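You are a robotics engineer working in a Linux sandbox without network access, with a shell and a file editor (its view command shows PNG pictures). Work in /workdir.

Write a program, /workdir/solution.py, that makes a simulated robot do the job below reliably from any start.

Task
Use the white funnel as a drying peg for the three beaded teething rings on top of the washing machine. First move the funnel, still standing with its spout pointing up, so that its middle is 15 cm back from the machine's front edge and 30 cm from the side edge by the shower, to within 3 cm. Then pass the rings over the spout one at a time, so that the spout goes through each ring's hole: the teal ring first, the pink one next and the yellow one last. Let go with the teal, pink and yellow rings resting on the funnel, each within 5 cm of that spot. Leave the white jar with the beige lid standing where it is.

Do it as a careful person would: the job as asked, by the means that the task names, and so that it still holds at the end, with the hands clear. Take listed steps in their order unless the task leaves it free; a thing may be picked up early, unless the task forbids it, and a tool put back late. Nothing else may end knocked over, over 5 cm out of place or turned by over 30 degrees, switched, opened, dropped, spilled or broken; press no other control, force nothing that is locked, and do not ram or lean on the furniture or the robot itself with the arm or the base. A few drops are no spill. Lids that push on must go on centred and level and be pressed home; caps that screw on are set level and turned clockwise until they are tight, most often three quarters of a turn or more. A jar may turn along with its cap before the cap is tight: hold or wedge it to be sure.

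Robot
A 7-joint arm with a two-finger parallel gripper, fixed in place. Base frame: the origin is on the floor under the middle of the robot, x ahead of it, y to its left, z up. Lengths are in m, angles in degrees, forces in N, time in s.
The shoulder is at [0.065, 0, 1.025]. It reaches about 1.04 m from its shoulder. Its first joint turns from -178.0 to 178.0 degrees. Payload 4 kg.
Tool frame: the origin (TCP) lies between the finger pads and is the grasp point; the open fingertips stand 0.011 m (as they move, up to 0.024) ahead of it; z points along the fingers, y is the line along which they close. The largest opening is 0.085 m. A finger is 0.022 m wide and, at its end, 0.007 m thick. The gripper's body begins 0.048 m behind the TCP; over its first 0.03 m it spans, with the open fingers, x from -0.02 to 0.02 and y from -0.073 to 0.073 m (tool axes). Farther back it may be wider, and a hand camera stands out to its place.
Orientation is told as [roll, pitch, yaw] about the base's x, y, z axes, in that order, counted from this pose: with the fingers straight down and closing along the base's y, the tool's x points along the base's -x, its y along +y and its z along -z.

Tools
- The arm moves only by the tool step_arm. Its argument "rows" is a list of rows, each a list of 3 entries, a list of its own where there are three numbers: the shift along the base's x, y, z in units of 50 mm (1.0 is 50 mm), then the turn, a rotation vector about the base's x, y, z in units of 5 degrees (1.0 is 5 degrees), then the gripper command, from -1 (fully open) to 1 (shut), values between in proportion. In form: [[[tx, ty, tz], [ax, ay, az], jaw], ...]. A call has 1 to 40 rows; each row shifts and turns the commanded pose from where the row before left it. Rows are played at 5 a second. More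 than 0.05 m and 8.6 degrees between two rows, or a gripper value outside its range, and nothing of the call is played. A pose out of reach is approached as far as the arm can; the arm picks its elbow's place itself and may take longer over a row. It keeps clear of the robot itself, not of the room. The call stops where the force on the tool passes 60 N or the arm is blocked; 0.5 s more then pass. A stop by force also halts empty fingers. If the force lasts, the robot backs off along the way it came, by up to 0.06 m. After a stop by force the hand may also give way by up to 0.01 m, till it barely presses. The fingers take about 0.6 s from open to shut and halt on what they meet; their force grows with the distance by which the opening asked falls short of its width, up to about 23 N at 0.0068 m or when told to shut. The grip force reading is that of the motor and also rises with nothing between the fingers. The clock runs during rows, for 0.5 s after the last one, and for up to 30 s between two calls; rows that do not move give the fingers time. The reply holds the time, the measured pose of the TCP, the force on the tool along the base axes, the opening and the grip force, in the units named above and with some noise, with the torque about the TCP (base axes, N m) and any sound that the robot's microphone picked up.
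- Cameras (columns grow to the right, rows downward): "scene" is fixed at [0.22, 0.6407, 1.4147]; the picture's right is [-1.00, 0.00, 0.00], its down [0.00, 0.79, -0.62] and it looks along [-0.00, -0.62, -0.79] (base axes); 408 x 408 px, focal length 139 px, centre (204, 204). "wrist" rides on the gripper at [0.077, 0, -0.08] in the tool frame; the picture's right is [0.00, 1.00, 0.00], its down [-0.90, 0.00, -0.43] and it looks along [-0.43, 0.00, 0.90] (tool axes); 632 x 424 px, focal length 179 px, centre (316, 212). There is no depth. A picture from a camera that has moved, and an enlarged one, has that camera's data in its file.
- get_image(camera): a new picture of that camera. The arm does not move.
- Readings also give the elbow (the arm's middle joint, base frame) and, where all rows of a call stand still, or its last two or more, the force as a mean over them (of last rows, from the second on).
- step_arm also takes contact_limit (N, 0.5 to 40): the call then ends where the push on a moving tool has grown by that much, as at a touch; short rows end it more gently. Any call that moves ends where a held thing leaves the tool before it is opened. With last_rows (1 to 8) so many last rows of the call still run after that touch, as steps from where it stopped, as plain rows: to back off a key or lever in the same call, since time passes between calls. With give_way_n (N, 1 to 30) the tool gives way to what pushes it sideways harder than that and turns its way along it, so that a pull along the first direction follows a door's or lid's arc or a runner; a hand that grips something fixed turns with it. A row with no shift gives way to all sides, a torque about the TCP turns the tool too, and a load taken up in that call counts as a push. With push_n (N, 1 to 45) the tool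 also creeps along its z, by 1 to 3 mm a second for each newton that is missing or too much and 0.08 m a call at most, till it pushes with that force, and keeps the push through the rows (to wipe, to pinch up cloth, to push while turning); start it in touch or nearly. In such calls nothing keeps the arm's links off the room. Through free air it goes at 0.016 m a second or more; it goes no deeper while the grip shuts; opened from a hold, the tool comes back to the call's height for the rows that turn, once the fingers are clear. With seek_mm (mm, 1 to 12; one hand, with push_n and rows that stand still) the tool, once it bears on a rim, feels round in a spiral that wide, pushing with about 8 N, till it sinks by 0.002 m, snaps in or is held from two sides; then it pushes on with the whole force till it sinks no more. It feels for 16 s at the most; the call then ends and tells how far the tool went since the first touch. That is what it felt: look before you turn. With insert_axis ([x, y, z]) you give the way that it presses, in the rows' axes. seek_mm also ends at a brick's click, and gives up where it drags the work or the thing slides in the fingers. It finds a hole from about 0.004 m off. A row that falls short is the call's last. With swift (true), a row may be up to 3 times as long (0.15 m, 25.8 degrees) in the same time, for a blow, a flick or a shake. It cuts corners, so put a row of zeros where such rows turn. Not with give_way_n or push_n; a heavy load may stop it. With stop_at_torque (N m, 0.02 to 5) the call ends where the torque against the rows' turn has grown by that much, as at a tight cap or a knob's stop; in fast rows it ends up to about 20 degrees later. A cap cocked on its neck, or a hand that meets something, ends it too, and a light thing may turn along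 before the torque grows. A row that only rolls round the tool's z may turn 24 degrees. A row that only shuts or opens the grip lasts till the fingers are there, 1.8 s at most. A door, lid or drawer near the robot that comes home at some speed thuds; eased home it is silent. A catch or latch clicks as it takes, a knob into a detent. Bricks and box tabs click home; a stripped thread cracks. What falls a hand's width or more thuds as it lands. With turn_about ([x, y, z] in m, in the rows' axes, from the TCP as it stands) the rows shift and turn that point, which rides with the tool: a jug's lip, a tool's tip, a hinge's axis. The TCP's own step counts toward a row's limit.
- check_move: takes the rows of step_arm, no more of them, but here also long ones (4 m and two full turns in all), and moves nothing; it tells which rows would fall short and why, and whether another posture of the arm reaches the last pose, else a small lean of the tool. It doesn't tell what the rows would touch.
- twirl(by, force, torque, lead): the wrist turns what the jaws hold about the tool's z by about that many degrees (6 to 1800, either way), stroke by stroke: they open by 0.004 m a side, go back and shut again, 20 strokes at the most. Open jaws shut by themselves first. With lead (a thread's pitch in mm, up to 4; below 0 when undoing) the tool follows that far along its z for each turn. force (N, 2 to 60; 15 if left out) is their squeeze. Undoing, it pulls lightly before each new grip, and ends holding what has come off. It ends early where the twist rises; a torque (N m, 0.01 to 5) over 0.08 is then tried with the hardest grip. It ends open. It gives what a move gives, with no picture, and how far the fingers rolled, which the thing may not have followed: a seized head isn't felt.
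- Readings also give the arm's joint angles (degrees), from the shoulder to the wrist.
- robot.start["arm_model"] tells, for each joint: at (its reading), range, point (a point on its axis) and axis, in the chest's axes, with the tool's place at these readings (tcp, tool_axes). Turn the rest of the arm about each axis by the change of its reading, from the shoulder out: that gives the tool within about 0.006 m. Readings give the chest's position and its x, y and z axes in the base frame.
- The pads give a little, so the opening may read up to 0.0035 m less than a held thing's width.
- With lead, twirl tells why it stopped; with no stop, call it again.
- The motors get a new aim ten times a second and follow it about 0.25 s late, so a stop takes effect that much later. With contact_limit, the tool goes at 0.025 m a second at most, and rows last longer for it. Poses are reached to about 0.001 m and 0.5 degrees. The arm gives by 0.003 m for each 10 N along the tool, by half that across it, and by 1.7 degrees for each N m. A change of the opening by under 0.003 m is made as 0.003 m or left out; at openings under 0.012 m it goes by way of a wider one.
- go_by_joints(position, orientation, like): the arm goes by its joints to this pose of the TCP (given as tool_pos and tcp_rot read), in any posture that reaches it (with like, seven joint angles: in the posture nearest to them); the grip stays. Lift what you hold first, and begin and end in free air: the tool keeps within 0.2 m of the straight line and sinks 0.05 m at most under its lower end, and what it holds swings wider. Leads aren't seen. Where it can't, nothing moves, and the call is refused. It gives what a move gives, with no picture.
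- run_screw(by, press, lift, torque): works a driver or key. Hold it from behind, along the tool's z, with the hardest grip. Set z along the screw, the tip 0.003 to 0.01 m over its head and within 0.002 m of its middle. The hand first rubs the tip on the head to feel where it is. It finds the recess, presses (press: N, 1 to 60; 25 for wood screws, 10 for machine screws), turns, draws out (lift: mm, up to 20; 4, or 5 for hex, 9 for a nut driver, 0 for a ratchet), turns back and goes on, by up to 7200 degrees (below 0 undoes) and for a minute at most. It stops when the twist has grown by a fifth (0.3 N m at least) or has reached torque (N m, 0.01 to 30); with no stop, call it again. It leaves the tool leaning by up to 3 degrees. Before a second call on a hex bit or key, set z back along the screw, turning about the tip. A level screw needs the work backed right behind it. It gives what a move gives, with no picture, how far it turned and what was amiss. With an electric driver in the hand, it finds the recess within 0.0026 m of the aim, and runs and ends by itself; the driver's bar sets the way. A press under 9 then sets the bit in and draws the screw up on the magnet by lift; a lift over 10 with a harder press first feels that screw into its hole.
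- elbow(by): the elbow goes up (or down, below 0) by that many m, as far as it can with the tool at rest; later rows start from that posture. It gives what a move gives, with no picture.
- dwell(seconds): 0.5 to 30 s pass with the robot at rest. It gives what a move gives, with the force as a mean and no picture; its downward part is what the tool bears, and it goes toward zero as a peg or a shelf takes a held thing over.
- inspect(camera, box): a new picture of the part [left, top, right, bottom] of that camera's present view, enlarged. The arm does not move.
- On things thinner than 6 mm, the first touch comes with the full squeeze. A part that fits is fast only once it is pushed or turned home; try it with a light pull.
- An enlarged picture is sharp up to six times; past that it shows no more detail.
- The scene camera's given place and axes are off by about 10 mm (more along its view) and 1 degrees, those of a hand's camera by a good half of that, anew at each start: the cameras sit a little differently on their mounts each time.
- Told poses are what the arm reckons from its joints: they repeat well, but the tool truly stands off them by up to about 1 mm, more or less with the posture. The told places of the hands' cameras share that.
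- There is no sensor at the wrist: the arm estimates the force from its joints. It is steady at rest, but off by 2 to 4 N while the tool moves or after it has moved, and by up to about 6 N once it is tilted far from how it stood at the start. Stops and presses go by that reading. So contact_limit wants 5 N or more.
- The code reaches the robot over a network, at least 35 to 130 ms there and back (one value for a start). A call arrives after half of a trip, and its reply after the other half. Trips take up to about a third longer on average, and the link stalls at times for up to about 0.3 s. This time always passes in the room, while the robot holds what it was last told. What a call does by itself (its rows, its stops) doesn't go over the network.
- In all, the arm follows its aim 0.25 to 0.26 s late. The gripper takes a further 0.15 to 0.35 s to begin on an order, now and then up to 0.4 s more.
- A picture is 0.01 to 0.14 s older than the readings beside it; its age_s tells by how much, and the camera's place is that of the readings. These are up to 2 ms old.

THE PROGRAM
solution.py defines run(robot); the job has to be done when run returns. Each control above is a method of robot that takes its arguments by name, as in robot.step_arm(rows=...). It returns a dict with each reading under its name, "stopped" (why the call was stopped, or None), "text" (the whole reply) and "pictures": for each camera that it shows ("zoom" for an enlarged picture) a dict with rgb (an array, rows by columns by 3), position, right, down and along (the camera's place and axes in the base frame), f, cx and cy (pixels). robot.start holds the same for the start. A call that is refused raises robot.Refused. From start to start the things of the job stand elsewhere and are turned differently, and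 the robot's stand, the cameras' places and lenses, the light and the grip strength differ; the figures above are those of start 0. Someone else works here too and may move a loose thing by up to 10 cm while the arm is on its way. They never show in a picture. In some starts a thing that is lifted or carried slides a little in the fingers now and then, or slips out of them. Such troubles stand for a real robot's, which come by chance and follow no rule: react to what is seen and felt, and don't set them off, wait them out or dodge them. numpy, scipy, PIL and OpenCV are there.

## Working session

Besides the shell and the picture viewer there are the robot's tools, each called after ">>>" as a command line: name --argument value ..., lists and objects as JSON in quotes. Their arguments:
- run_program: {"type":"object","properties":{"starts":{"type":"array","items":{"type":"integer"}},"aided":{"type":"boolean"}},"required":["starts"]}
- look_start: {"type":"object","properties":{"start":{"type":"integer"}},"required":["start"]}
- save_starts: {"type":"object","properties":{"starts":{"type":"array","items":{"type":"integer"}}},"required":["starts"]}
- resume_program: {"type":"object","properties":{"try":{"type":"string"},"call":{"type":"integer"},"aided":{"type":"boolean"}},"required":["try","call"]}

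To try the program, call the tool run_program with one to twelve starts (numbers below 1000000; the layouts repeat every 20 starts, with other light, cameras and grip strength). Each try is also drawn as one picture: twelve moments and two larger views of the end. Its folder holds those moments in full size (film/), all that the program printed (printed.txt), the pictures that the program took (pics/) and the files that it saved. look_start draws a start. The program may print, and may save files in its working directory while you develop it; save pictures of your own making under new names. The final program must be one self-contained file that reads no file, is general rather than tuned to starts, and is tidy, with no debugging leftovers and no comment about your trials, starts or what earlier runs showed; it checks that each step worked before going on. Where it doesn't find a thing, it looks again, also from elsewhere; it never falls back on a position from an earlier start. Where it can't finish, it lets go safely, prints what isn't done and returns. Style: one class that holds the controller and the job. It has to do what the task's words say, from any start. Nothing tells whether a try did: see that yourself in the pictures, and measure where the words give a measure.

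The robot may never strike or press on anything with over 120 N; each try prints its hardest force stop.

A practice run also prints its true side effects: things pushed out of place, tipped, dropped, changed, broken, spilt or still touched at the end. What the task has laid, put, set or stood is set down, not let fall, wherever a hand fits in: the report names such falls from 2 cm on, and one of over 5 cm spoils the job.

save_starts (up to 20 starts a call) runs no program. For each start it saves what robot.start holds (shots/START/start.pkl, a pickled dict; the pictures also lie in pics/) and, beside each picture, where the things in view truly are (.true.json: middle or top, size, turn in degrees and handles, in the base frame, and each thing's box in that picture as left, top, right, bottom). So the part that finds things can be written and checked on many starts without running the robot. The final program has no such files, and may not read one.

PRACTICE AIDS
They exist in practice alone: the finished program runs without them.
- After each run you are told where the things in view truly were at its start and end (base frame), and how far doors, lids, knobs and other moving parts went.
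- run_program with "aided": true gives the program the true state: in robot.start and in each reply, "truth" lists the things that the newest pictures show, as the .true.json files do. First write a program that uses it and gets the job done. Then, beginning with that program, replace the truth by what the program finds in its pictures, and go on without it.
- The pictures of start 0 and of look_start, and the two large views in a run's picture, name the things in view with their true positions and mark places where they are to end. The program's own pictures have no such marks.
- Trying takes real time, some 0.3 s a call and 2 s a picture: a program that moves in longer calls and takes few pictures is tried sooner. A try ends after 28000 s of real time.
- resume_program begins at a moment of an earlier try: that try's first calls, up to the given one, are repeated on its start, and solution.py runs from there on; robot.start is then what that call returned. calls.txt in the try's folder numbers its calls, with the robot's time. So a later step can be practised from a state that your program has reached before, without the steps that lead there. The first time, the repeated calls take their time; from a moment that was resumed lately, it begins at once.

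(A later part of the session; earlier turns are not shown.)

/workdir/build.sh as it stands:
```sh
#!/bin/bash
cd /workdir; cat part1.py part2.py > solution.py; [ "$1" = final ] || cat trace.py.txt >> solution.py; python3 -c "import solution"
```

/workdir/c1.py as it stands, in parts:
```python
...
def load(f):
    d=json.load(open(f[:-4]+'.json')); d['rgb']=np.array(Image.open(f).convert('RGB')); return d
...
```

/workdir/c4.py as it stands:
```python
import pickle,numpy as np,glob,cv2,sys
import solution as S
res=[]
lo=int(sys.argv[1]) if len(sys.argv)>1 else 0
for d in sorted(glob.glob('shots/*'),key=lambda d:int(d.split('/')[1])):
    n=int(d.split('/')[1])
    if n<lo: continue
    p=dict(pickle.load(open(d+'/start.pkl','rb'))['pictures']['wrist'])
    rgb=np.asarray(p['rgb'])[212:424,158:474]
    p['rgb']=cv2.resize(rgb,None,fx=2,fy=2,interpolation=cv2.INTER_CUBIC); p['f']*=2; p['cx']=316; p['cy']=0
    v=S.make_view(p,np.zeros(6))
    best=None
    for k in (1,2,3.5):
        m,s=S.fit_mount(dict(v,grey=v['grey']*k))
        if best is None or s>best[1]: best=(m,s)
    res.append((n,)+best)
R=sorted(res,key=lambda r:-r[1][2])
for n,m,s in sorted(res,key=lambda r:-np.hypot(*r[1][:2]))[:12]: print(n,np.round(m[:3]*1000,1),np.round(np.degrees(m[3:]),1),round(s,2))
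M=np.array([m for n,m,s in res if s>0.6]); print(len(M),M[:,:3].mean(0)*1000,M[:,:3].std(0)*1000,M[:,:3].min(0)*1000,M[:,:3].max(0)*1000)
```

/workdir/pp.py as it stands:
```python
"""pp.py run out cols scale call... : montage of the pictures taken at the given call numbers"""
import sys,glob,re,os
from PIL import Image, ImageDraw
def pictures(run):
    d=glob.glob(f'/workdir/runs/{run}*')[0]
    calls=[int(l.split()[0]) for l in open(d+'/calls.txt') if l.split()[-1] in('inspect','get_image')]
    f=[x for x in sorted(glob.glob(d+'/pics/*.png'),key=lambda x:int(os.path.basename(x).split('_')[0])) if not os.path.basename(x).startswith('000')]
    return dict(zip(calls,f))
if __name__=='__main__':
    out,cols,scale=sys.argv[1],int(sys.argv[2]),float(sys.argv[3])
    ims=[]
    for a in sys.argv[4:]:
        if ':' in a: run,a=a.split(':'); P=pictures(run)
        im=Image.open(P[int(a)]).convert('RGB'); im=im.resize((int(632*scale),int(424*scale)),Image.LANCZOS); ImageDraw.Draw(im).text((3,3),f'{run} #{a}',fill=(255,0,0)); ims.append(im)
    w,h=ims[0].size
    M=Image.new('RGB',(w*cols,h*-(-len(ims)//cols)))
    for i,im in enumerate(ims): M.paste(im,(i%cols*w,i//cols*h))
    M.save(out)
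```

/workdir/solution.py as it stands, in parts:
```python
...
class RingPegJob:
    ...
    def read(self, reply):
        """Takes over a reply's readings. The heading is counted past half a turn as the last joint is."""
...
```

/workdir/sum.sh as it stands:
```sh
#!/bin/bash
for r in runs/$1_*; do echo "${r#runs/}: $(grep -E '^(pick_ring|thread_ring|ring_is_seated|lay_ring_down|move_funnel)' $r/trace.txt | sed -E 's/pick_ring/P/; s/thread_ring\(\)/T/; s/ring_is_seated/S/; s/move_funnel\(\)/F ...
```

View /tmp/m.png

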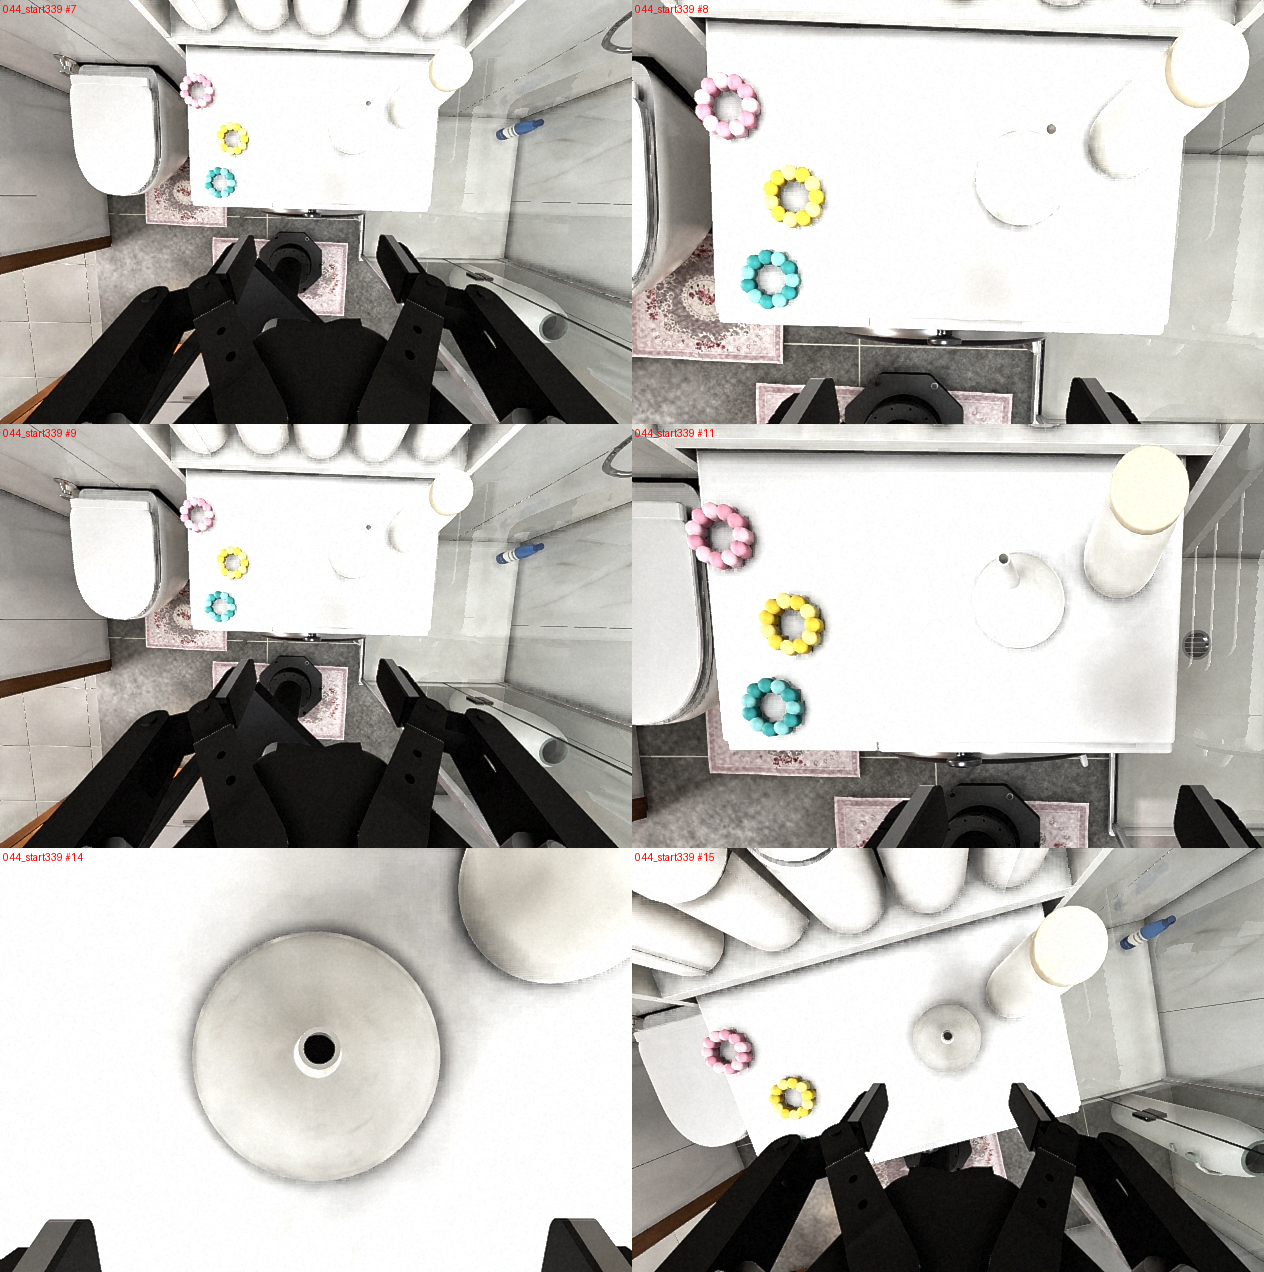

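>>> save_starts --starts '[600,601,602,603,604,605,606,607,608,609,610,611,612,613,614,615,616,617,618,619]'

```text
shots/600: start.pkl, pics/000_scene.true.json, pics/000_wrist.true.json
shots/601: start.pkl, pics/000_scene.true.json, pics/000_wrist.true.json
shots/602: start.pkl, pics/000_scene.true.json, pics/000_wrist.true.json
shots/603: start.pkl, pics/000_scene.true.json, pics/000_wrist.true.json
shots/604: start.pkl, pics/000_scene.true.json, pics/000_wrist.true.json
shots/605: start.pkl, pics/000_scene.true.json, pics/000_wrist.true.json
shots/606: start.pkl, pics/000_scene.true.json, pics/000_wrist.true.json
shots/607: start.pkl, pics/000_scene.true.json, pics/000_wrist.true.json
shots/608: start.pkl, pics/000_scene.true.json, pics/000_wrist.true.json
shots/609: start.pkl, pics/000_scene.true.json, pics/000_wrist.true.json
shots/610: start.pkl, pics/000_scene.true.json, pics/000_wrist.true.json
shots/611: start.pkl, pics/000_scene.true.json, pics/000_wrist.true.json
shots/612: start.pkl, pics/000_scene.true.json, pics/000_wrist.true.json
shots/613: start.pkl, pics/000_scene.true.json, pics/000_wrist.true.json
shots/614: start.pkl, pics/000_scene.true.json, pics/000_wrist.true.json
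shots/615: start.pkl, pics/000_scene.true.json, pics/000_wrist.true.json
shots/616: start.pkl, pics/000_scene.true.json, pics/000_wrist.true.json
shots/617: start.pkl, pics/000_scene.true.json, pics/000_wrist.true.json
shots/618: start.pkl, pics/000_scene.true.json, pics/000_wrist.true.json
shots/619: start.pkl, pics/000_scene.true.json, pics/000_wrist.true.json
```

>>> save_starts --starts '[620,621,622,623,624,625,626,627,628,629,630,631,632,633,634,635,636,637,638,639]'

```text
shots/620: start.pkl, pics/000_scene.true.json, pics/000_wrist.true.json
shots/621: start.pkl, pics/000_scene.true.json, pics/000_wrist.true.json
shots/622: start.pkl, pics/000_scene.true.json, pics/000_wrist.true.json
shots/623: start.pkl, pics/000_scene.true.json, pics/000_wrist.true.json
shots/624: start.pkl, pics/000_scene.true.json, pics/000_wrist.true.json
shots/625: start.pkl, pics/000_scene.true.json, pics/000_wrist.true.json
shots/626: start.pkl, pics/000_scene.true.json, pics/000_wrist.true.json
shots/627: start.pkl, pics/000_scene.true.json, pics/000_wrist.true.json
shots/628: start.pkl, pics/000_scene.true.json, pics/000_wrist.true.json
shots/629: start.pkl, pics/000_scene.true.json, pics/000_wrist.true.json
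shots/630: start.pkl, pics/000_scene.true.json, pics/000_wrist.true.json
shots/631: start.pkl, pics/000_scene.true.json, pics/000_wrist.true.json
shots/632: start.pkl, pics/000_scene.true.json, pics/000_wrist.true.json
shots/633: start.pkl, pics/000_scene.true.json, pics/000_wrist.true.json
shots/634: start.pkl, pics/000_scene.true.json, pics/000_wrist.true.json
shots/635: start.pkl, pics/000_scene.true.json, pics/000_wrist.true.json
shots/636: start.pkl, pics/000_scene.true.json, pics/000_wrist.true.json
shots/637: start.pkl, pics/000_scene.true.json, pics/000_wrist.true.json
shots/638: start.pkl, pics/000_scene.true.json, pics/000_wrist.true.json
shots/639: start.pkl, pics/000_scene.true.json, pics/000_wrist.true.json
```

>>> save_starts --starts '[640,641,642,643,644,645,646,647,648,649,650,651,652,653,654,655,656,657,658,659]'

```text
shots/640: start.pkl, pics/000_scene.true.json, pics/000_wrist.true.json
shots/641: start.pkl, pics/000_scene.true.json, pics/000_wrist.true.json
shots/642: start.pkl, pics/000_scene.true.json, pics/000_wrist.true.json
shots/643: start.pkl, pics/000_scene.true.json, pics/000_wrist.true.json
shots/644: start.pkl, pics/000_scene.true.json, pics/000_wrist.true.json
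shots/645: start.pkl, pics/000_scene.true.json, pics/000_wrist.true.json
shots/646: start.pkl, pics/000_scene.true.json, pics/000_wrist.true.json
shots/647: start.pkl, pics/000_scene.true.json, pics/000_wrist.true.json
shots/648: start.pkl, pics/000_scene.true.json, pics/000_wrist.true.json
shots/649: start.pkl, pics/000_scene.true.json, pics/000_wrist.true.json
shots/650: start.pkl, pics/000_scene.true.json, pics/000_wrist.true.json
shots/651: start.pkl, pics/000_scene.true.json, pics/000_wrist.true.json
shots/652: start.pkl, pics/000_scene.true.json, pics/000_wrist.true.json
shots/653: start.pkl, pics/000_scene.true.json, pics/000_wrist.true.json
shots/654: start.pkl, pics/000_scene.true.json, pics/000_wrist.true.json
shots/655: start.pkl, pics/000_scene.true.json, pics/000_wrist.true.json
shots/656: start.pkl, pics/000_scene.true.json, pics/000_wrist.true.json
shots/657: start.pkl, pics/000_scene.true.json, pics/000_wrist.true.json
shots/658: start.pkl, pics/000_scene.true.json, pics/000_wrist.true.json
shots/659: start.pkl, pics/000_scene.true.json, pics/000_wrist.true.json
```

>>> save_starts --starts '[660,661,662,663,664,665,666,667,668,669,670,671,672,673,674,675,676,677,678,679]'

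```text
shots/660: start.pkl, pics/000_scene.true.json, pics/000_wrist.true.json
shots/661: start.pkl, pics/000_scene.true.json, pics/000_wrist.true.json
shots/662: start.pkl, pics/000_scene.true.json, pics/000_wrist.true.json
shots/663: start.pkl, pics/000_scene.true.json, pics/000_wrist.true.json
shots/664: start.pkl, pics/000_scene.true.json, pics/000_wrist.true.json
shots/665: start.pkl, pics/000_scene.true.json, pics/000_wrist.true.json
shots/666: start.pkl, pics/000_scene.true.json, pics/000_wrist.true.json
shots/667: start.pkl, pics/000_scene.true.json, pics/000_wrist.true.json
shots/668: start.pkl, pics/000_scene.true.json, pics/000_wrist.true.json
shots/669: start.pkl, pics/000_scene.true.json, pics/000_wrist.true.json
shots/670: start.pkl, pics/000_scene.true.json, pics/000_wrist.true.json
shots/671: start.pkl, pics/000_scene.true.json, pics/000_wrist.true.json
shots/672: start.pkl, pics/000_scene.true.json, pics/000_wrist.true.json
shots/673: start.pkl, pics/000_scene.true.json, pics/000_wrist.true.json
shots/674: start.pkl, pics/000_scene.true.json, pics/000_wrist.true.json
shots/675: start.pkl, pics/000_scene.true.json, pics/000_wrist.true.json
shots/676: start.pkl, pics/000_scene.true.json, pics/000_wrist.true.json
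shots/677: start.pkl, pics/000_scene.true.json, pics/000_wrist.true.json
shots/678: start.pkl, pics/000_scene.true.json, pics/000_wrist.true.json
shots/679: start.pkl, pics/000_scene.true.json, pics/000_wrist.true.json
```

>>> save_starts --starts '[680,681,682,683,684,685,686,687,688,689,690,691,692,693,694,695,696,697,698,699]'

```text
shots/680: start.pkl, pics/000_scene.true.json, pics/000_wrist.true.json
shots/681: start.pkl, pics/000_scene.true.json, pics/000_wrist.true.json
shots/682: start.pkl, pics/000_scene.true.json, pics/000_wrist.true.json
shots/683: start.pkl, pics/000_scene.true.json, pics/000_wrist.true.json
shots/684: start.pkl, pics/000_scene.true.json, pics/000_wrist.true.json
shots/685: start.pkl, pics/000_scene.true.json, pics/000_wrist.true.json
shots/686: start.pkl, pics/000_scene.true.json, pics/000_wrist.true.json
shots/687: start.pkl, pics/000_scene.true.json, pics/000_wrist.true.json
shots/688: start.pkl, pics/000_scene.true.json, pics/000_wrist.true.json
shots/689: start.pkl, pics/000_scene.true.json, pics/000_wrist.true.json
shots/690: start.pkl, pics/000_scene.true.json, pics/000_wrist.true.json
shots/691: start.pkl, pics/000_scene.true.json, pics/000_wrist.true.json
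shots/692: start.pkl, pics/000_scene.true.json, pics/000_wrist.true.json
shots/693: start.pkl, pics/000_scene.true.json, pics/000_wrist.true.json
shots/694: start.pkl, pics/000_scene.true.json, pics/000_wrist.true.json
shots/695: start.pkl, pics/000_scene.true.json, pics/000_wrist.true.json
shots/696: start.pkl, pics/000_scene.true.json, pics/000_wrist.true.json
shots/697: start.pkl, pics/000_scene.true.json, pics/000_wrist.true.json
shots/698: start.pkl, pics/000_scene.true.json, pics/000_wrist.true.json
shots/699: start.pkl, pics/000_scene.true.json, pics/000_wrist.true.json
```

```bash
cd /workdir && cat > c12.py <<'EOF'
import pickle,numpy as np,glob,sys,cv2
from PIL import Image, ImageDraw
res=[]
for d in sorted(glob.glob('shots/*'),key=lambda d:int(d.split('/')[1])):
    n=int(d.split('/')[1])
    P=pickle.load(open(d+'/start.pkl','rb'))['pictures']
    w=np.asarray(P['wrist']['rgb']).astype(np.float32)
    g=w.mean(2); b=(g>np.percentile(g,60))&(w.max(2)<250)
    wb=np.median(w[b]/g[b][:,None],0)
    hp=np.abs(g-cv2.blur(g,(3,3))); dark=(cv2.dilate(g,np.ones((7,7),np.uint8))<45)
    noise=np.median(hp[b]); 
    gr=np.hypot(*np.gradient(g)); sharp=np.percentile(gr,99.8)/np.percentile(g,90)
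    res.append(dict(n=n,p90=np.percentile(g,90),sat=np.mean(w.min(2)>=250),rg=np.log(wb[0]/wb[1]),yb=np.log(np.sqrt(wb[0]*wb[1])/wb[2]),noise=noise/np.percentile(g,90),sharp=sharp,black=np.percentile(g,5),f=P['wrist']['f']))
for k in ('sat','p90','rg','yb','noise','sharp','black','f'):
    R=sorted(res,key=lambda r:r[k]); print(k,'low',[(r['n'],round(float(r[k]),3)) for r in R[:5]],'high',[(r['n'],round(float(r[k]),3)) for r in R[::-1][:7]])
EOF
python3 c12.py; export OMP_NUM_THREADS=1 OPENBLAS_NUM_THREADS=1; sed -i 's/^for n,m,s in sorted(res.*/for n,m,s in R[:5]+sorted(res,key=lambda r:-np.hypot(*r[1][:2]))[:4]: print(n,np.round(m[:3]*1000,1),np.round(np.degrees(m[3:]),1),round(s,2))/' c4.py; python3 c4.py 600
```

```text
sat low [(7, 0.0), (9, 0.0), (10, 0.0), (13, 0.0), (16, 0.0)] high [(339, 0.162), (686, 0.151), (323, 0.083), (347, 0.074), (604, 0.072), (360, 0.068), (600, 0.06)]
p90 low [(611, 146.0), (615, 148.333), (378, 153.333), (612, 155.0), (333, 157.667)] high [(339, 254.333), (686, 254.0), (347, 251.0), (360, 250.0), (323, 247.667), (643, 245.0), (635, 243.667)]
rg low [(646, -0.165), (345, -0.116), (690, -0.068), (640, -0.059), (319, -0.058)] high [(10, 0.271), (367, 0.095), (379, 0.081), (371, 0.077), (663, 0.076), (354, 0.074), (352, 0.071)]
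yb low [(677, -0.16), (345, -0.133), (646, -0.123), (640, -0.097), (695, -0.057)] high [(10, 0.313), (363, 0.134), (314, 0.118), (601, 0.117), (302, 0.114), (353, 0.113), (368, 0.112)]
noise low [(369, 0.002), (15, 0.002), (346, 0.002), (146, 0.002), (149, 0.002)] high [(612, 0.01), (601, 0.01), (375, 0.009), (662, 0.009), (643, 0.009), (630, 0.009), (636, 0.009)]
sharp low [(346, 0.266), (149, 0.277), (125, 0.284), (600, 0.286), (352, 0.301)] high [(666, 0.723), (694, 0.701), (308, 0.689), (317, 0.679), (177, 0.674), (672, 0.668), (1, 0.666)]
black low [(145, 2.333), (615, 2.333), (310, 2.667), (374, 2.667), (612, 2.667)] high [(679, 11.667), (686, 11.333), (347, 10.333), (656, 10.0), (627, 10.0), (352, 10.0), (321, 10.0)]
f low [(0, 178.8), (1, 178.8), (2, 178.8), (3, 178.8), (4, 178.8)] high [(699, 178.8), (698, 178.8), (697, 178.8), (696, 178.8), (695, 178.8), (694, 178.8), (693, 178.8)]
667 [-4.  -2.  10.6] [-0.1 -0.3 -0.5] 0.73
652 [-0.3  2.4 10.2] [ 0.7  0.3 -0.7] 0.84
695 [1.2 4.6 9.2] [ 0.4 -0.2 -0.3] 0.78
642 [ 5.6 -0.5  7.5] [-0.1  0.3  0. ] 0.88
660 [-2.4  0.2  7. ] [-0.9 -0.1 -0.1] 0.85
601 [10.2  3.5 -0.9] [ 0.4 -0.6  0.3] 0.93
620 [ -8.    4.3 -11.5] [ 0.2 -0.6 -0.7] 0.87
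627 [-6.1 -5.4 -6.8] [-0.6  0.3 -0.5] 0.77
654 [-3.8  7.2 -1.2] [-0.5  0.5  0.3] 0.95
100 [ 0.06007485  0.34980435 -2.63177065] [3.62827375 3.18397044 6.04017488] [ -7.97814366  -6.6590547  -16.38910372] [10.21527058  7.15751851 10.58000399]
```

```bash
cd /workdir && ./build.sh && awk 'length>119' part1.py part2.py; df -h /workdir | tail -1
```

```text
/dev/vda        252G  3.6G   78G   5% /
```

>>> run_program --starts '[339,686,323,347,604,611,612,646,677,601,346,643]'

```text
start 339: the program ran to its end; ended at 185 s after 141 calls; force stops 0; side effects: none; picture: runs/050_start339/film.png
truly, at the start (base frame, m): funnel middle [0.626, 0.289, 0.912], turned -49.0 degrees; washer top top [0.535, 0.327, 0.85], turned -45.0 degrees; teething ring middle [0.311, 0.414, 0.858], turned 86.0 degrees; teething ring middle [0.423, 0.593, 0.858], turned 22.0 degrees; teething ring middle [0.405, 0.465, 0.858], turned 119.0 degrees; scent bead jar middle [0.748, 0.235, 0.917], turned 53.0 degrees; washer program dial middle [0.412, 0.205, 0.783], turned to 0.0 degrees (shut 0.0, open 310.0); jar lid middle [0.748, 0.235, 0.991], turned 53.0 degrees
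truly, at the end (base frame, m): funnel middle [0.531, 0.323, 0.912], turned -49.0 degrees; teething ring middle [0.531, 0.323, 0.918], turned -33.0 degrees; teething ring middle [0.532, 0.323, 0.935], turned -115.0 degrees; teething ring middle [0.531, 0.323, 0.952], turned 7.0 degrees; scent bead jar middle [0.748, 0.235, 0.917], turned 53.0 degrees; jar lid middle [0.748, 0.235, 0.991], turned 53.0 degrees; washer program dial middle [0.412, 0.205, 0.783], turned to 0.0 degrees (shut 0.0, open 310.0); toilet roll middle [0.748, 0.506, 1.172], turned -25.0 degrees; toilet roll middle [0.644, 0.6, 1.172], turned -72.0 degrees
truly, parts that move: washer program dial turns from 0 (shut) to 310 (open) degrees: 0 at the start, 0 to 0 on the way, 0 at the end; detergent drawer slides from 0 (shut) to 170 (open) mm: 0 at the start, 0 to 0 on the way, 0 at the end; washer door turns from 0 (shut) to 125 (open) degrees: 0 at the start, 0 to 0 on the way, 0 at the end
Done: the funnel is 1 mm from its spot and bears the rings in the order teal, pink, yellow.

start 686: the program ran to its end; ended at 197 s after 140 calls; force stops 0; side effects: none; picture: runs/050_start686/film.png
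truly, at the start (base frame, m): funnel middle [0.416, 0.179, 0.912], turned 141.0 degrees; washer top top [0.394, 0.327, 0.85], turned -45.0 degrees; teething ring middle [0.206, 0.467, 0.858], turned -47.0 degrees; teething ring middle [0.35, 0.559, 0.858], turned -2.0 degrees; teething ring middle [0.264, 0.372, 0.858], turned -93.0 degrees; scent bead jar middle [0.6, 0.264, 0.917], turned 102.0 degrees; jar lid middle [0.6, 0.264, 0.991], turned 102.0 degrees; washer program dial middle [0.271, 0.205, 0.783], turned to 0.0 degrees (shut 0.0, open 310.0); toilet roll middle [0.674, 0.431, 1.027], turned 147.0 degrees; toilet roll middle [0.758, 0.348, 1.027], turned -119.0 degrees; toilet roll middle [0.606, 0.506, 1.172], turned -25.0 degrees; toilet roll middle [0.596, 0.517, 1.027], turned 53.0 degrees; toilet roll middle [0.672, 0.432, 0.929], turned 100.0 degrees; toilet roll middle [0.591, 0.515, 0.929], turned 6.0 degrees; toilet roll middle [0.76, 0.353, 0.929], turned -166.0 degrees
truly, at the end (base frame, m): funnel middle [0.392, 0.326, 0.912], turned 141.0 degrees; teething ring middle [0.391, 0.327, 0.918], turned -174.0 degrees; teething ring middle [0.392, 0.327, 0.935], turned -175.0 degrees; teething ring middle [0.391, 0.327, 0.952], turned 153.0 degrees; scent bead jar middle [0.6, 0.264, 0.917], turned 102.0 degrees; jar lid middle [0.6, 0.264, 0.991], turned 102.0 degrees; washer program dial middle [0.271, 0.205, 0.783], turned to 0.0 degrees (shut 0.0, open 310.0); toilet roll middle [0.606, 0.506, 1.172], turned -25.0 degrees; toilet roll middle [0.503, 0.6, 1.172], turned -72.0 degrees
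truly, parts that move: washer program dial turns from 0 (shut) to 310 (open) degrees: 0 at the start, 0 to 0 on the way, 0 at the end; detergent drawer slides from 0 (shut) to 170 (open) mm: 0 at the start, 0 to 0 on the way, 0 at the end; washer door turns from 0 (shut) to 125 (open) degrees: 0 at the start, 0 to 0 on the way, 0 at the end
Done: the funnel is 2 mm from its spot and bears the rings in the order teal, pink, yellow.

start 323: the program ran to its end; ended at 198 s after 151 calls; force stops 0; side effects: none; picture: runs/050_start323/film.png
truly, at the start (base frame, m): funnel middle [0.508, 0.291, 0.912], turned -126.0 degrees; washer top top [0.5, 0.363, 0.85], turned -45.0 degrees; teething ring middle [0.292, 0.496, 0.858], turned -176.0 degrees; teething ring middle [0.472, 0.559, 0.858], turned -29.0 degrees; teething ring middle [0.39, 0.433, 0.858], turned -25.0 degrees; scent bead jar middle [0.684, 0.325, 0.917], turned 9.0 degrees; jar lid middle [0.684, 0.325, 0.991], turned 9.0 degrees; washer program dial middle [0.377, 0.24, 0.783], turned to 0.0 degrees (shut 0.0, open 310.0); toilet roll middle [0.712, 0.542, 1.172], turned -25.0 degrees; toilet roll middle [0.609, 0.636, 1.172], turned -72.0 degrees; detergent drawer middle [0.302, 0.464, 0.764], slid to 0.0 (shut 0.0, open 0.17)
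truly, at the end (base frame, m): funnel middle [0.495, 0.359, 0.912], turned -127.0 degrees; teething ring middle [0.495, 0.36, 0.918], turned 67.0 degrees; teething ring middle [0.495, 0.359, 0.935], turned -176.0 degrees; teething ring middle [0.495, 0.359, 0.952], turned -116.0 degrees; scent bead jar middle [0.684, 0.325, 0.917], turned 9.0 degrees; jar lid middle [0.684, 0.325, 0.991], turned 9.0 degrees; washer program dial middle [0.377, 0.24, 0.783], turned to 0.0 degrees (shut 0.0, open 310.0); toilet roll middle [0.712, 0.542, 1.172], turned -25.0 degrees; toilet roll middle [0.609, 0.636, 1.172], turned -72.0 degrees
truly, parts that move: washer program dial turns from 0 (shut) to 310 (open) degrees: 0 at the start, 0 to 0 on the way, 0 at the end; detergent drawer slides from 0 (shut) to 170 (open) mm: 0 at the start, 0 to 0 on the way, 0 at the end
Done: the funnel is 1 mm from its spot and bears the rings in the order teal, pink, yellow.

start 347: the program ran to its end; ended at 186 s after 128 calls; force stops 0; side effects: none; picture: runs/050_start347/film.png
truly, at the start (base frame, m): funnel middle [0.651, 0.183, 0.912], turned -141.0 degrees; washer top top [0.5, 0.363, 0.85], turned -45.0 degrees; teething ring middle [0.271, 0.493, 0.858], turned 129.0 degrees; teething ring middle [0.406, 0.498, 0.858], turned -78.0 degrees; teething ring middle [0.338, 0.373, 0.858], turned 157.0 degrees; scent bead jar middle [0.714, 0.324, 0.917], turned -38.0 degrees; jar lid middle [0.714, 0.324, 0.991], turned -38.0 degrees; washer temperature button middle [0.484, 0.156, 0.758], slid to -0.0 (shut 0.0, open 0.003); washer program dial middle [0.377, 0.24, 0.783], turned to 0.0 degrees (shut 0.0, open 310.0)
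truly, at the end (base frame, m): funnel middle [0.496, 0.36, 0.912], turned -141.0 degrees; teething ring middle [0.495, 0.361, 0.919], turned 3.0 degrees; teething ring middle [0.495, 0.361, 0.936], turned -177.0 degrees; teething ring middle [0.495, 0.361, 0.953], turned 63.0 degrees; scent bead jar middle [0.714, 0.324, 0.917], turned -38.0 degrees; jar lid middle [0.714, 0.324, 0.991], turned -38.0 degrees; washer program dial middle [0.377, 0.24, 0.783], turned to 0.0 degrees (shut 0.0, open 310.0); toilet roll middle [0.712, 0.542, 1.172], turned -25.0 degrees; toilet roll middle [0.609, 0.636, 1.172], turned -72.0 degrees
truly, parts that move: washer temperature button slides from 0 (shut) to 3 (open) mm: -0 at the start, -0 to -0 on the way, -0 at the end; washer program dial turns from 0 (shut) to 310 (open) degrees: 0 at the start, 0 to 0 on the way, 0 at the end; washer door turns from 0 (shut) to 125 (open) degrees: 0 at the start, 0 to 0 on the way, 0 at the end
Done: the funnel is 1 mm from its spot and bears the rings in the order teal, pink, yellow.

start 604: the program ran to its end; ended at 174 s after 127 calls; force stops 0; side effects: none; picture: runs/050_start604/film.png
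truly, at the start (base frame, m): funnel middle [0.424, 0.246, 0.912], turned 140.0 degrees; washer top top [0.429, 0.363, 0.85], turned -45.0 degrees; teething ring middle [0.236, 0.532, 0.858], turned 35.0 degrees; teething ring middle [0.426, 0.56, 0.858], turned -95.0 degrees; teething ring middle [0.304, 0.389, 0.858], turned -135.0 degrees; scent bead jar middle [0.616, 0.318, 0.917], turned -12.0 degrees; jar lid middle [0.616, 0.318, 0.991], turned -12.0 degrees; washer program dial middle [0.306, 0.24, 0.783], turned to 0.0 degrees (shut 0.0, open 310.0); toilet roll middle [0.642, 0.542, 1.172], turned -25.0 degrees; toilet roll middle [0.631, 0.552, 1.027], turned 53.0 degrees; toilet roll middle [0.709, 0.466, 1.027], turned 147.0 degrees; toilet roll middle [0.538, 0.636, 1.172], turned -72.0 degrees
truly, at the end (base frame, m): funnel middle [0.427, 0.357, 0.912], turned 141.0 degrees; teething ring middle [0.425, 0.358, 0.919], turned -97.0 degrees; teething ring middle [0.426, 0.357, 0.936], turned 125.0 degrees; teething ring middle [0.426, 0.357, 0.953], turned 125.0 degrees; scent bead jar middle [0.616, 0.318, 0.917], turned -12.0 degrees; jar lid middle [0.616, 0.318, 0.991], turned -12.0 degrees; washer program dial middle [0.306, 0.24, 0.783], turned to 0.0 degrees (shut 0.0, open 310.0); toilet roll middle [0.642, 0.542, 1.172], turned -25.0 degrees; toilet roll middle [0.538, 0.636, 1.172], turned -72.0 degrees
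truly, parts that move: washer program dial turns from 0 (shut) to 310 (open) degrees: 0 at the start, 0 to 0 on the way, 0 at the end; detergent drawer slides from 0 (shut) to 170 (open) mm: 0 at the start, 0 to 0 on the way, 0 at the end; washer door turns from 0 (shut) to 125 (open) degrees: 0 at the start, 0 to 0 on the way, 0 at the end
Done: the funnel is 1 mm from its spot and bears the rings in the order teal, pink, yellow.

start 611: the program ran to its end; ended at 168 s after 129 calls; force stops 0; side effects: none; picture: runs/050_start611/film.png
truly, at the start (base frame, m): funnel middle [0.438, 0.262, 0.912], turned -42.0 degrees; washer top top [0.465, 0.327, 0.85], turned -45.0 degrees; teething ring middle [0.266, 0.484, 0.858], turned 89.0 degrees; teething ring middle [0.363, 0.562, 0.858], turned 31.0 degrees; teething ring middle [0.345, 0.39, 0.858], turned 29.0 degrees; scent bead jar middle [0.56, 0.134, 0.917], turned -63.0 degrees
truly, at the end (base frame, m): funnel middle [0.461, 0.322, 0.912], turned -42.0 degrees; teething ring middle [0.461, 0.322, 0.918], turned -56.0 degrees; teething ring middle [0.461, 0.322, 0.935], turned -94.0 degrees; teething ring middle [0.461, 0.322, 0.952], turned -81.0 degrees; scent bead jar middle [0.56, 0.134, 0.917], turned -63.0 degrees; jar lid middle [0.56, 0.134, 0.991], turned -63.0 degrees; washer program dial middle [0.342, 0.205, 0.783], turned to 0.0 degrees (shut 0.0, open 310.0); toilet roll middle [0.677, 0.506, 1.172], turned -25.0 degrees; toilet roll middle [0.573, 0.6, 1.172], turned -72.0 degrees
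truly, parts that move: washer program dial turns from 0 (shut) to 310 (open) degrees: 0 at the start, 0 to 0 on the way, 0 at the end; detergent drawer slides from 0 (shut) to 170 (open) mm: 0 at the start, 0 to 0 on the way, 0 at the end; washer door turns from 0 (shut) to 125 (open) degrees: 0 at the start, 0 to 0 on the way, 0 at the end
Done: the funnel is 1 mm from its spot and bears the rings in the order teal, pink, yellow.

start 612: the program ran to its end; ended at 178 s after 128 calls; force stops 0; side effects: none; picture: runs/050_start612/film.png
truly, at the start (base frame, m): funnel middle [0.646, 0.122, 0.912], turned 134.0 degrees; washer top top [0.5, 0.292, 0.85], turned -45.0 degrees; teething ring middle [0.274, 0.423, 0.858], turned 165.0 degrees; teething ring middle [0.441, 0.396, 0.858], turned 124.0 degrees; teething ring middle [0.361, 0.279, 0.858], turned 141.0 degrees; scent bead jar middle [0.606, 0.352, 0.917], turned 48.0 degrees; jar lid middle [0.606, 0.352, 0.991], turned 48.0 degrees; washer program dial middle [0.377, 0.169, 0.783], turned to 0.0 degrees (shut 0.0, open 310.0); detergent drawer middle [0.302, 0.393, 0.764], slid to 0.0 (shut 0.0, open 0.17)
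truly, at the end (base frame, m): funnel middle [0.497, 0.289, 0.912], turned 133.0 degrees; washer top top [0.5, 0.292, 0.85], turned -45.0 degrees; teething ring middle [0.497, 0.289, 0.918], turned 88.0 degrees; teething ring middle [0.497, 0.29, 0.935], turned -9.0 degrees; teething ring middle [0.497, 0.289, 0.952], turned 68.0 degrees; scent bead jar middle [0.606, 0.352, 0.917], turned 48.0 degrees; jar lid middle [0.606, 0.352, 0.991], turned 48.0 degrees; washer program dial middle [0.377, 0.169, 0.783], turned to 0.0 degrees (shut 0.0, open 310.0); toilet roll middle [0.712, 0.471, 1.172], turned -25.0 degrees; toilet roll middle [0.609, 0.565, 1.172], turned -72.0 degrees
truly, parts that move: washer program dial turns from 0 (shut) to 310 (open) degrees: 0 at the start, 0 to 0 on the way, 0 at the end; detergent drawer slides from 0 (shut) to 170 (open) mm: 0 at the start, 0 to 0 on the way, 0 at the end; washer door turns from 0 (shut) to 125 (open) degrees: 0 at the start, 0 to 0 on the way, 0 at the end
Done: the funnel is 0 mm from its spot and bears the rings in the order teal, pink, yellow.

start 646: the program ran to its end; ended at 259 s after 192 calls; force stops 0; side effects: none; picture: runs/050_start646/film.png
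truly, at the start (base frame, m): funnel middle [0.416, 0.179, 0.912], turned 141.0 degrees; washer top top [0.394, 0.327, 0.85], turned -45.0 degrees; teething ring middle [0.206, 0.467, 0.858], turned -47.0 degrees; teething ring middle [0.35, 0.559, 0.858], turned -2.0 degrees; teething ring middle [0.264, 0.372, 0.858], turned -93.0 degrees; scent bead jar middle [0.6, 0.264, 0.917], turned 102.0 degrees; jar lid middle [0.6, 0.264, 0.991], turned 102.0 degrees; washer program dial middle [0.271, 0.205, 0.783], turned to 0.0 degrees (shut 0.0, open 310.0); toilet roll middle [0.606, 0.506, 1.172], turned -25.0 degrees; toilet roll middle [0.674, 0.431, 1.027], turned 147.0 degrees
truly, at the end (base frame, m): funnel middle [0.39, 0.324, 0.912], turned 141.0 degrees; teething ring middle [0.391, 0.326, 0.918], turned -177.0 degrees; teething ring middle [0.39, 0.325, 0.935], turned 80.0 degrees; teething ring middle [0.39, 0.325, 0.952], turned 164.0 degrees; scent bead jar middle [0.6, 0.264, 0.917], turned 102.0 degrees; jar lid middle [0.6, 0.264, 0.991], turned 102.0 degrees; washer program dial middle [0.271, 0.205, 0.783], turned to 0.0 degrees (shut 0.0, open 310.0); toilet roll middle [0.606, 0.506, 1.172], turned -25.0 degrees; toilet roll middle [0.503, 0.6, 1.172], turned -72.0 degrees
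truly, parts that move: washer program dial turns from 0 (shut) to 310 (open) degrees: 0 at the start, 0 to 0 on the way, 0 at the end; detergent drawer slides from 0 (shut) to 170 (open) mm: 0 at the start, 0 to 0 on the way, 0 at the end; washer door turns from 0 (shut) to 125 (open) degrees: 0 at the start, 0 to 0 on the way, 0 at the end
Done: the funnel is 1 mm from its spot and bears the rings in the order teal, pink, yellow.

start 677: the program ran to its end; ended at 176 s after 133 calls; force stops 0; side effects: none; picture: runs/050_start677/film.png
truly, at the start (base frame, m): funnel middle [0.58, 0.156, 0.912], turned -135.0 degrees; washer top top [0.5, 0.292, 0.85], turned -45.0 degrees; teething ring middle [0.293, 0.378, 0.858], turned 170.0 degrees; teething ring middle [0.449, 0.431, 0.858], turned 152.0 degrees; teething ring middle [0.366, 0.277, 0.858], turned -46.0 degrees; scent bead jar middle [0.706, 0.228, 0.917], turned -88.0 degrees; jar lid middle [0.706, 0.228, 0.991], turned -88.0 degrees; washer program dial middle [0.377, 0.169, 0.783], turned to 0.0 degrees (shut 0.0, open 310.0); toilet roll middle [0.609, 0.565, 1.172], turned -72.0 degrees; detergent drawer middle [0.302, 0.393, 0.764], slid to 0.0 (shut 0.0, open 0.17); toilet roll middle [0.702, 0.482, 1.027], turned 53.0 degrees; toilet roll middle [0.615, 0.559, 1.027], turned -41.0 degrees; toilet roll middle [0.78, 0.395, 1.027], turned 147.0 degrees; toilet roll middle [0.697, 0.479, 0.929], turned 6.0 degrees; toilet roll middle [0.618, 0.565, 0.929], turned -88.0 degrees
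truly, at the end (base frame, m): funnel middle [0.492, 0.293, 0.912], turned -135.0 degrees; teething ring middle [0.493, 0.292, 0.918], turned -66.0 degrees; teething ring middle [0.492, 0.293, 0.936], turned 131.0 degrees; teething ring middle [0.492, 0.294, 0.953], turned -165.0 degrees; scent bead jar middle [0.706, 0.228, 0.917], turned -88.0 degrees; jar lid middle [0.706, 0.228, 0.991], turned -88.0 degrees; washer program dial middle [0.377, 0.169, 0.783], turned to 0.0 degrees (shut 0.0, open 310.0)
truly, parts that move: washer program dial turns from 0 (shut) to 310 (open) degrees: 0 at the start, 0 to 0 on the way, 0 at the end; detergent drawer slides from 0 (shut) to 170 (open) mm: 0 at the start, 0 to 0 on the way, 0 at the end; washer door turns from 0 (shut) to 125 (open) degrees: 0 at the start, 0 to 0 on the way, 0 at the end
Done: the funnel is 6 mm from its spot and bears the rings in the order teal, pink, yellow.

start 601: the program ran to its end; ended at 176 s after 133 calls; force stops 0; side effects: none; picture: runs/050_start601/film.png
truly, at the start (base frame, m): funnel middle [0.559, 0.198, 0.912], turned 141.0 degrees; washer top top [0.535, 0.327, 0.85], turned -45.0 degrees; teething ring middle [0.309, 0.388, 0.858], turned -50.0 degrees; teething ring middle [0.406, 0.559, 0.858], turned -53.0 degrees; teething ring middle [0.434, 0.385, 0.858], turned 55.0 degrees; scent bead jar middle [0.669, 0.11, 0.917], turned -36.0 degrees; jar lid middle [0.669, 0.11, 0.991], turned -36.0 degrees; washer program dial middle [0.412, 0.205, 0.783], turned to 0.0 degrees (shut 0.0, open 310.0); washer temperature button middle [0.519, 0.12, 0.758], slid to -0.0 (shut 0.0, open 0.003); washer start button middle [0.599, 0.04,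 0.758], slid to -0.0 (shut 0.0, open 0.003)
truly, at the end (base frame, m): funnel middle [0.534, 0.325, 0.912], turned 136.0 degrees; washer top top [0.535, 0.327, 0.85], turned -45.0 degrees; teething ring middle [0.533, 0.326, 0.918], turned -174.0 degrees; teething ring middle [0.534, 0.326, 0.935], turned -174.0 degrees; teething ring middle [0.534, 0.326, 0.952], turned -4.0 degrees; scent bead jar middle [0.669, 0.11, 0.917], turned -36.0 degrees; jar lid middle [0.669, 0.11, 0.991], turned -36.0 degrees; washer program dial middle [0.412, 0.205, 0.783], turned to 0.0 degrees (shut 0.0, open 310.0); toilet roll middle [0.748, 0.506, 1.172], turned -25.0 degrees; toilet roll middle [0.644, 0.6, 1.172], turned -72.0 degrees
truly, parts that move: washer program dial turns from 0 (shut) to 310 (open) degrees: 0 at the start, 0 to 0 on the way, 0 at the end; washer temperature button slides from 0 (shut) to 3 (open) mm: -0 at the start, -0 to -0 on the way, -0 at the end; washer start button slides from 0 (shut) to 3 (open) mm: -0 at the start, -0 to -0 on the way, -0 at the end; detergent drawer slides from 0 (shut) to 170 (open) mm: 0 at the start, 0 to 0 on the way, 0 at the end; washer door turns from 0 (shut) to 125 (open) degrees: 0 at the start, 0 to 0 on the way, 0 at the end
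Done: the funnel is 2 mm from its spot and bears the rings in the order teal, pink, yellow.

start 346: the program ran to its end; ended at 261 s after 180 calls; force stops 0; side effects: none; picture: runs/050_start346/film.png
truly, at the start (base frame, m): funnel middle [0.416, 0.179, 0.912], turned 141.0 degrees; washer top top [0.394, 0.327, 0.85], turned -45.0 degrees; teething ring middle [0.206, 0.467, 0.858], turned -47.0 degrees; teething ring middle [0.35, 0.559, 0.858], turned -2.0 degrees; teething ring middle [0.264, 0.372, 0.858], turned -93.0 degrees; scent bead jar middle [0.6, 0.264, 0.917], turned 102.0 degrees; jar lid middle [0.6, 0.264, 0.991], turned 102.0 degrees; washer program dial middle [0.271, 0.205, 0.783], turned to 0.0 degrees (shut 0.0, open 310.0); toilet roll middle [0.674, 0.431, 1.027], turned 147.0 degrees; toilet roll middle [0.758, 0.348, 1.027], turned -119.0 degrees; toilet roll middle [0.606, 0.506, 1.172], turned -25.0 degrees; toilet roll middle [0.672, 0.432, 0.929], turned 100.0 degrees; toilet roll middle [0.596, 0.517, 1.027], turned 53.0 degrees; toilet roll middle [0.76, 0.353, 0.929], turned -166.0 degrees; toilet roll middle [0.591, 0.515, 0.929], turned 6.0 degrees
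truly, at the end (base frame, m): funnel middle [0.391, 0.325, 0.912], turned 141.0 degrees; teething ring middle [0.39, 0.325, 0.918], turned -174.0 degrees; teething ring middle [0.39, 0.325, 0.935], turned -175.0 degrees; teething ring middle [0.39, 0.325, 0.952], turned 137.0 degrees; scent bead jar middle [0.6, 0.264, 0.917], turned 102.0 degrees; jar lid middle [0.6, 0.264, 0.991], turned 102.0 degrees; washer program dial middle [0.271, 0.205, 0.783], turned to 0.0 degrees (shut 0.0, open 310.0); toilet roll middle [0.606, 0.506, 1.172], turned -25.0 degrees; toilet roll middle [0.503, 0.6, 1.172], turned -72.0 degrees
truly, parts that move: washer program dial turns from 0 (shut) to 310 (open) degrees: 0 at the start, 0 to 0 on the way, 0 at the end; detergent drawer slides from 0 (shut) to 170 (open) mm: 0 at the start, 0 to 0 on the way, 0 at the end
Done: the funnel is 0 mm from its spot and bears the rings in the order teal, pink, yellow.

start 643: the program ran to its end; ended at 175 s after 128 calls; force stops 0; side effects: none; picture: runs/050_start643/film.png
truly, at the start (base frame, m): funnel middle [0.508, 0.291, 0.912], turned -126.0 degrees; washer top top [0.5, 0.363, 0.85], turned -45.0 degrees; teething ring middle [0.292, 0.496, 0.858], turned -176.0 degrees; teething ring middle [0.472, 0.559, 0.858], turned -29.0 degrees; teething ring middle [0.39, 0.433, 0.858], turned -25.0 degrees; scent bead jar middle [0.684, 0.325, 0.917], turned 9.0 degrees; washer start button middle [0.564, 0.076, 0.758], slid to -0.0 (shut 0.0, open 0.003); washer temperature button middle [0.484, 0.156, 0.758], slid to -0.0 (shut 0.0, open 0.003); washer program dial middle [0.377, 0.24, 0.783], turned to 0.0 degrees (shut 0.0, open 310.0);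 jar lid middle [0.684, 0.325, 0.991], turned 9.0 degrees
truly, at the end (base frame, m): funnel middle [0.497, 0.361, 0.912], turned -126.0 degrees; teething ring middle [0.497, 0.362, 0.918], turned 65.0 degrees; teething ring middle [0.497, 0.362, 0.935], turned -176.0 degrees; teething ring middle [0.496, 0.362, 0.952], turned -116.0 degrees; scent bead jar middle [0.684, 0.325, 0.917], turned 9.0 degrees; jar lid middle [0.684, 0.325, 0.991], turned 9.0 degrees; washer program dial middle [0.377, 0.24, 0.783], turned to 0.0 degrees (shut 0.0, open 310.0); toilet roll middle [0.712, 0.542, 1.172], turned -25.0 degrees; toilet roll middle [0.609, 0.636, 1.172], turned -72.0 degrees
truly, parts that move: washer start button slides from 0 (shut) to 3 (open) mm: -0 at the start, -0 to -0 on the way, -0 at the end; washer temperature button slides from 0 (shut) to 3 (open) mm: -0 at the start, -0 to -0 on the way, -0 at the end; washer program dial turns from 0 (shut) to 310 (open) degrees: 0 at the start, 0 to 0 on the way, 0 at the end; detergent drawer slides from 0 (shut) to 170 (open) mm: 0 at the start, 0 to 0 on the way, 0 at the end
Done: the funnel is 1 mm from its spot and bears the rings in the order teal, pink, yellow.
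```

```bash
cd /workdir; ./sum.sh 050; python3 t24.py 13 2>/dev/null | tail -8
```

```text
050_start323: F F Pt T St Pp T Sp Py T Sy  | 
050_start339: F Pt T St Pp T Sp Py! Py T Sy  | 
050_start346: F Pt T St Pp T! Sp! Pp T Sp Py T! Sy! Py T Sy  | #76 z0.9041 w0.02 left;#96 z0.8702 w0.0692 left;#137 z0.9042 w0.0393 left;
050_start347: F Pt T St Pp T Sp Py T Sy  | 
050_start601: F Pt T St Pp T Sp Py T Sy  | #24 z0.9641 w0.0172 the force on the tool changed by as much as was as;
050_start604: F Pt T St Pp T Sp Py T Sy  | 
050_start611: F Pt T St Pp T Sp Py T Sy  | 
050_start612: F Pt T St Pp T Sp Py T Sy  | 
050_start643: F Pt T St Pp T Sp Py T Sy  | 
050_start646: F Pt T St Pp T! Sp! Pp T! Sp! Pp! Pp T Sp Py T Sy  | #38 z0.8715 w0.0611 left;#54 z0.942 w0.0605 the force on the tool changed by as much as was ask;#79 z0.907 w0.0 left;#98 z0.8732 w0.0611 left;#103 z0.9071 w0.0367 left;
050_start677: F Pt T St Pp T Sp Py T Sy  | 
050_start686: F Pt T St Pp! Pp T Sp Py T Sy  | #38 z0.8713 w0.0613 left;
0.0000 0.0035 044_start322 yell w=0.0455 g=39.9 #129
0.0009 0.0031 020_start110 teal w=0.0728 g=37.7 #63
0.0003 0.0030 044_start302 yell w=0.0452 g=35.6 #121
0.0006 0.0028 040_start408 teal w=0.0708 g=31.0 #52
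0.0010 0.0028 020_start108 teal w=0.0716 g=33.3 #78
teal 71 70
pink 70 5
yell 69 3
```

```bash
cd /workdir && for s in 339 686 646; do echo == $s; grep -B5 -E "^pick_ring.*False" runs/050_start$s/trace.txt | grep -vE '^#[0-9]+ t=' | cut -c1-170; done; grep -E '^#(7[6-9]|80|10[0-4]) t' runs/050_start646/trace.txt | cut -c1-200
```

```text
== 339
best_heading() -> 53.8
#103 inspect
fit_ring(yellow, [0.4048, 0.4643, 0.8585]) -> None
pick_ring(yellow) -> False
== 686
best_heading() -> 98.89
#67 inspect
fit_ring(pink, [0.3498, 0.5602, 0.8585]) -> None
pick_ring(pink) -> False
== 646
best_heading() -> 59.51
#120 inspect
fit_ring(pink, [0.3356, 0.4596, 0.8585]) -> None
pick_ring(pink) -> False
#76 t=104.7 n=3 [0.3505, 0.5566, 0.8746] [0.1, 19.9, -81.0] F[-0.5, -0.8, -0.6] w=0.0504 g=31.5 j=[64, 42, 15, 81, -33, 47, 65]  
#77 t=106.2 n=5 [0.35, 0.557, 0.9066] [-0.2, 20.3, -81.1] F[-0.4, -0.1, -1.6] w=0.0504 g=31.2 j=[64, 40, 15, 79, -32, 51, 63]  
#79 t=110.2 n=32 [0.338, 0.4893, 0.907] [0.1, 20.2, -156.0] F[0.2, 0.5, -1.6] w=0.0 g=25.4 j=[100, 41, 54, 94, -30, 44, -16] stopped in row 16: the held thing left the tool; the commanded pose is now 
#80 t=111.3 n=3 [0.3381, 0.4894, 0.9069] [0.2, 20.2, -156.0] F[0.6, 0.4, -1.3] w=0.0 g=25.5 j=[100, 41, 54, 94, -30, 44, -16]  
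#100 t=137.5 n=3 [0.3457, 0.5067, 0.8752] [0.1, 20.1, -114.8] F[-0.2, 0.4, -1.6] w=0.0468 g=32.1 j=[64, 34, 7, 97, -12, 30, 15]  
#101 t=139.7 n=5 [0.346, 0.506, 0.9055] [0.0, 19.7, -115.4] F[-0.5, -1.0, -2.1] w=0.0468 g=31.0 j=[64, 32, 8, 94, -11, 35, 14]  
#103 t=144.0 n=25 [0.3309, 0.4439, 0.9071] [-0.4, 20.1, 158.5] F[1.1, 0.3, -1.6] w=0.0367 g=0.1 j=[99, 43, 50, 88, -14, 58, -73] stopped in row 16: the held thing left the tool; the commanded pose is 
#104 t=145.1 n=3 [0.3308, 0.4438, 0.9071] [-0.4, 20.1, 158.5] F[1.3, 0.3, -1.4] w=0.0 g=28.8 j=[99, 43, 50, 88, -14, 58, -73]  
```

```bash
cd /workdir && python3 pp.py /tmp/m.png 3 0.65 050_start339:103 050_start686:67 050_start646:120
```

```text
(no output)
```

View /tmp/m.png

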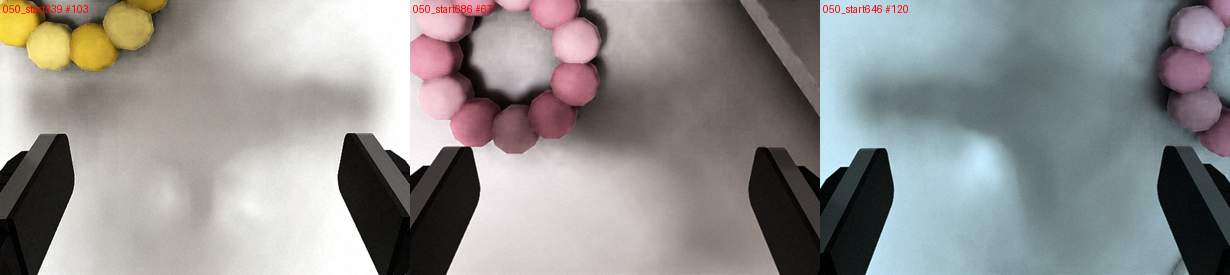

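```bash
cd /workdir && ./build.sh final && cp solution.py final_candidate.py && wc -l solution.py && (python3 -m pyflakes solution.py 2>/dev/null || true); grep -nE "open\(|_LOG|trace|truth|pickle" solution.py; grep -c '^class ' solution.py; python3 - <<'EOF'
import re,ast
s=open('/workdir/solution.py').read()
t=ast.parse(s)
names=[n.name for n in ast.walk(t) if isinstance(n,ast.FunctionDef)]+[x.id for n in t.body if isinstance(n,ast.Assign) for x in ast.walk(n.targets[0]) if isinstance(x,ast.Name)]
print('used only once:',[n for n in names if len(re.findall(r'\b'+n+r'\b',s))<2])
EOF
```

```text
1076 solution.py
1
used only once: ['__init__']
```

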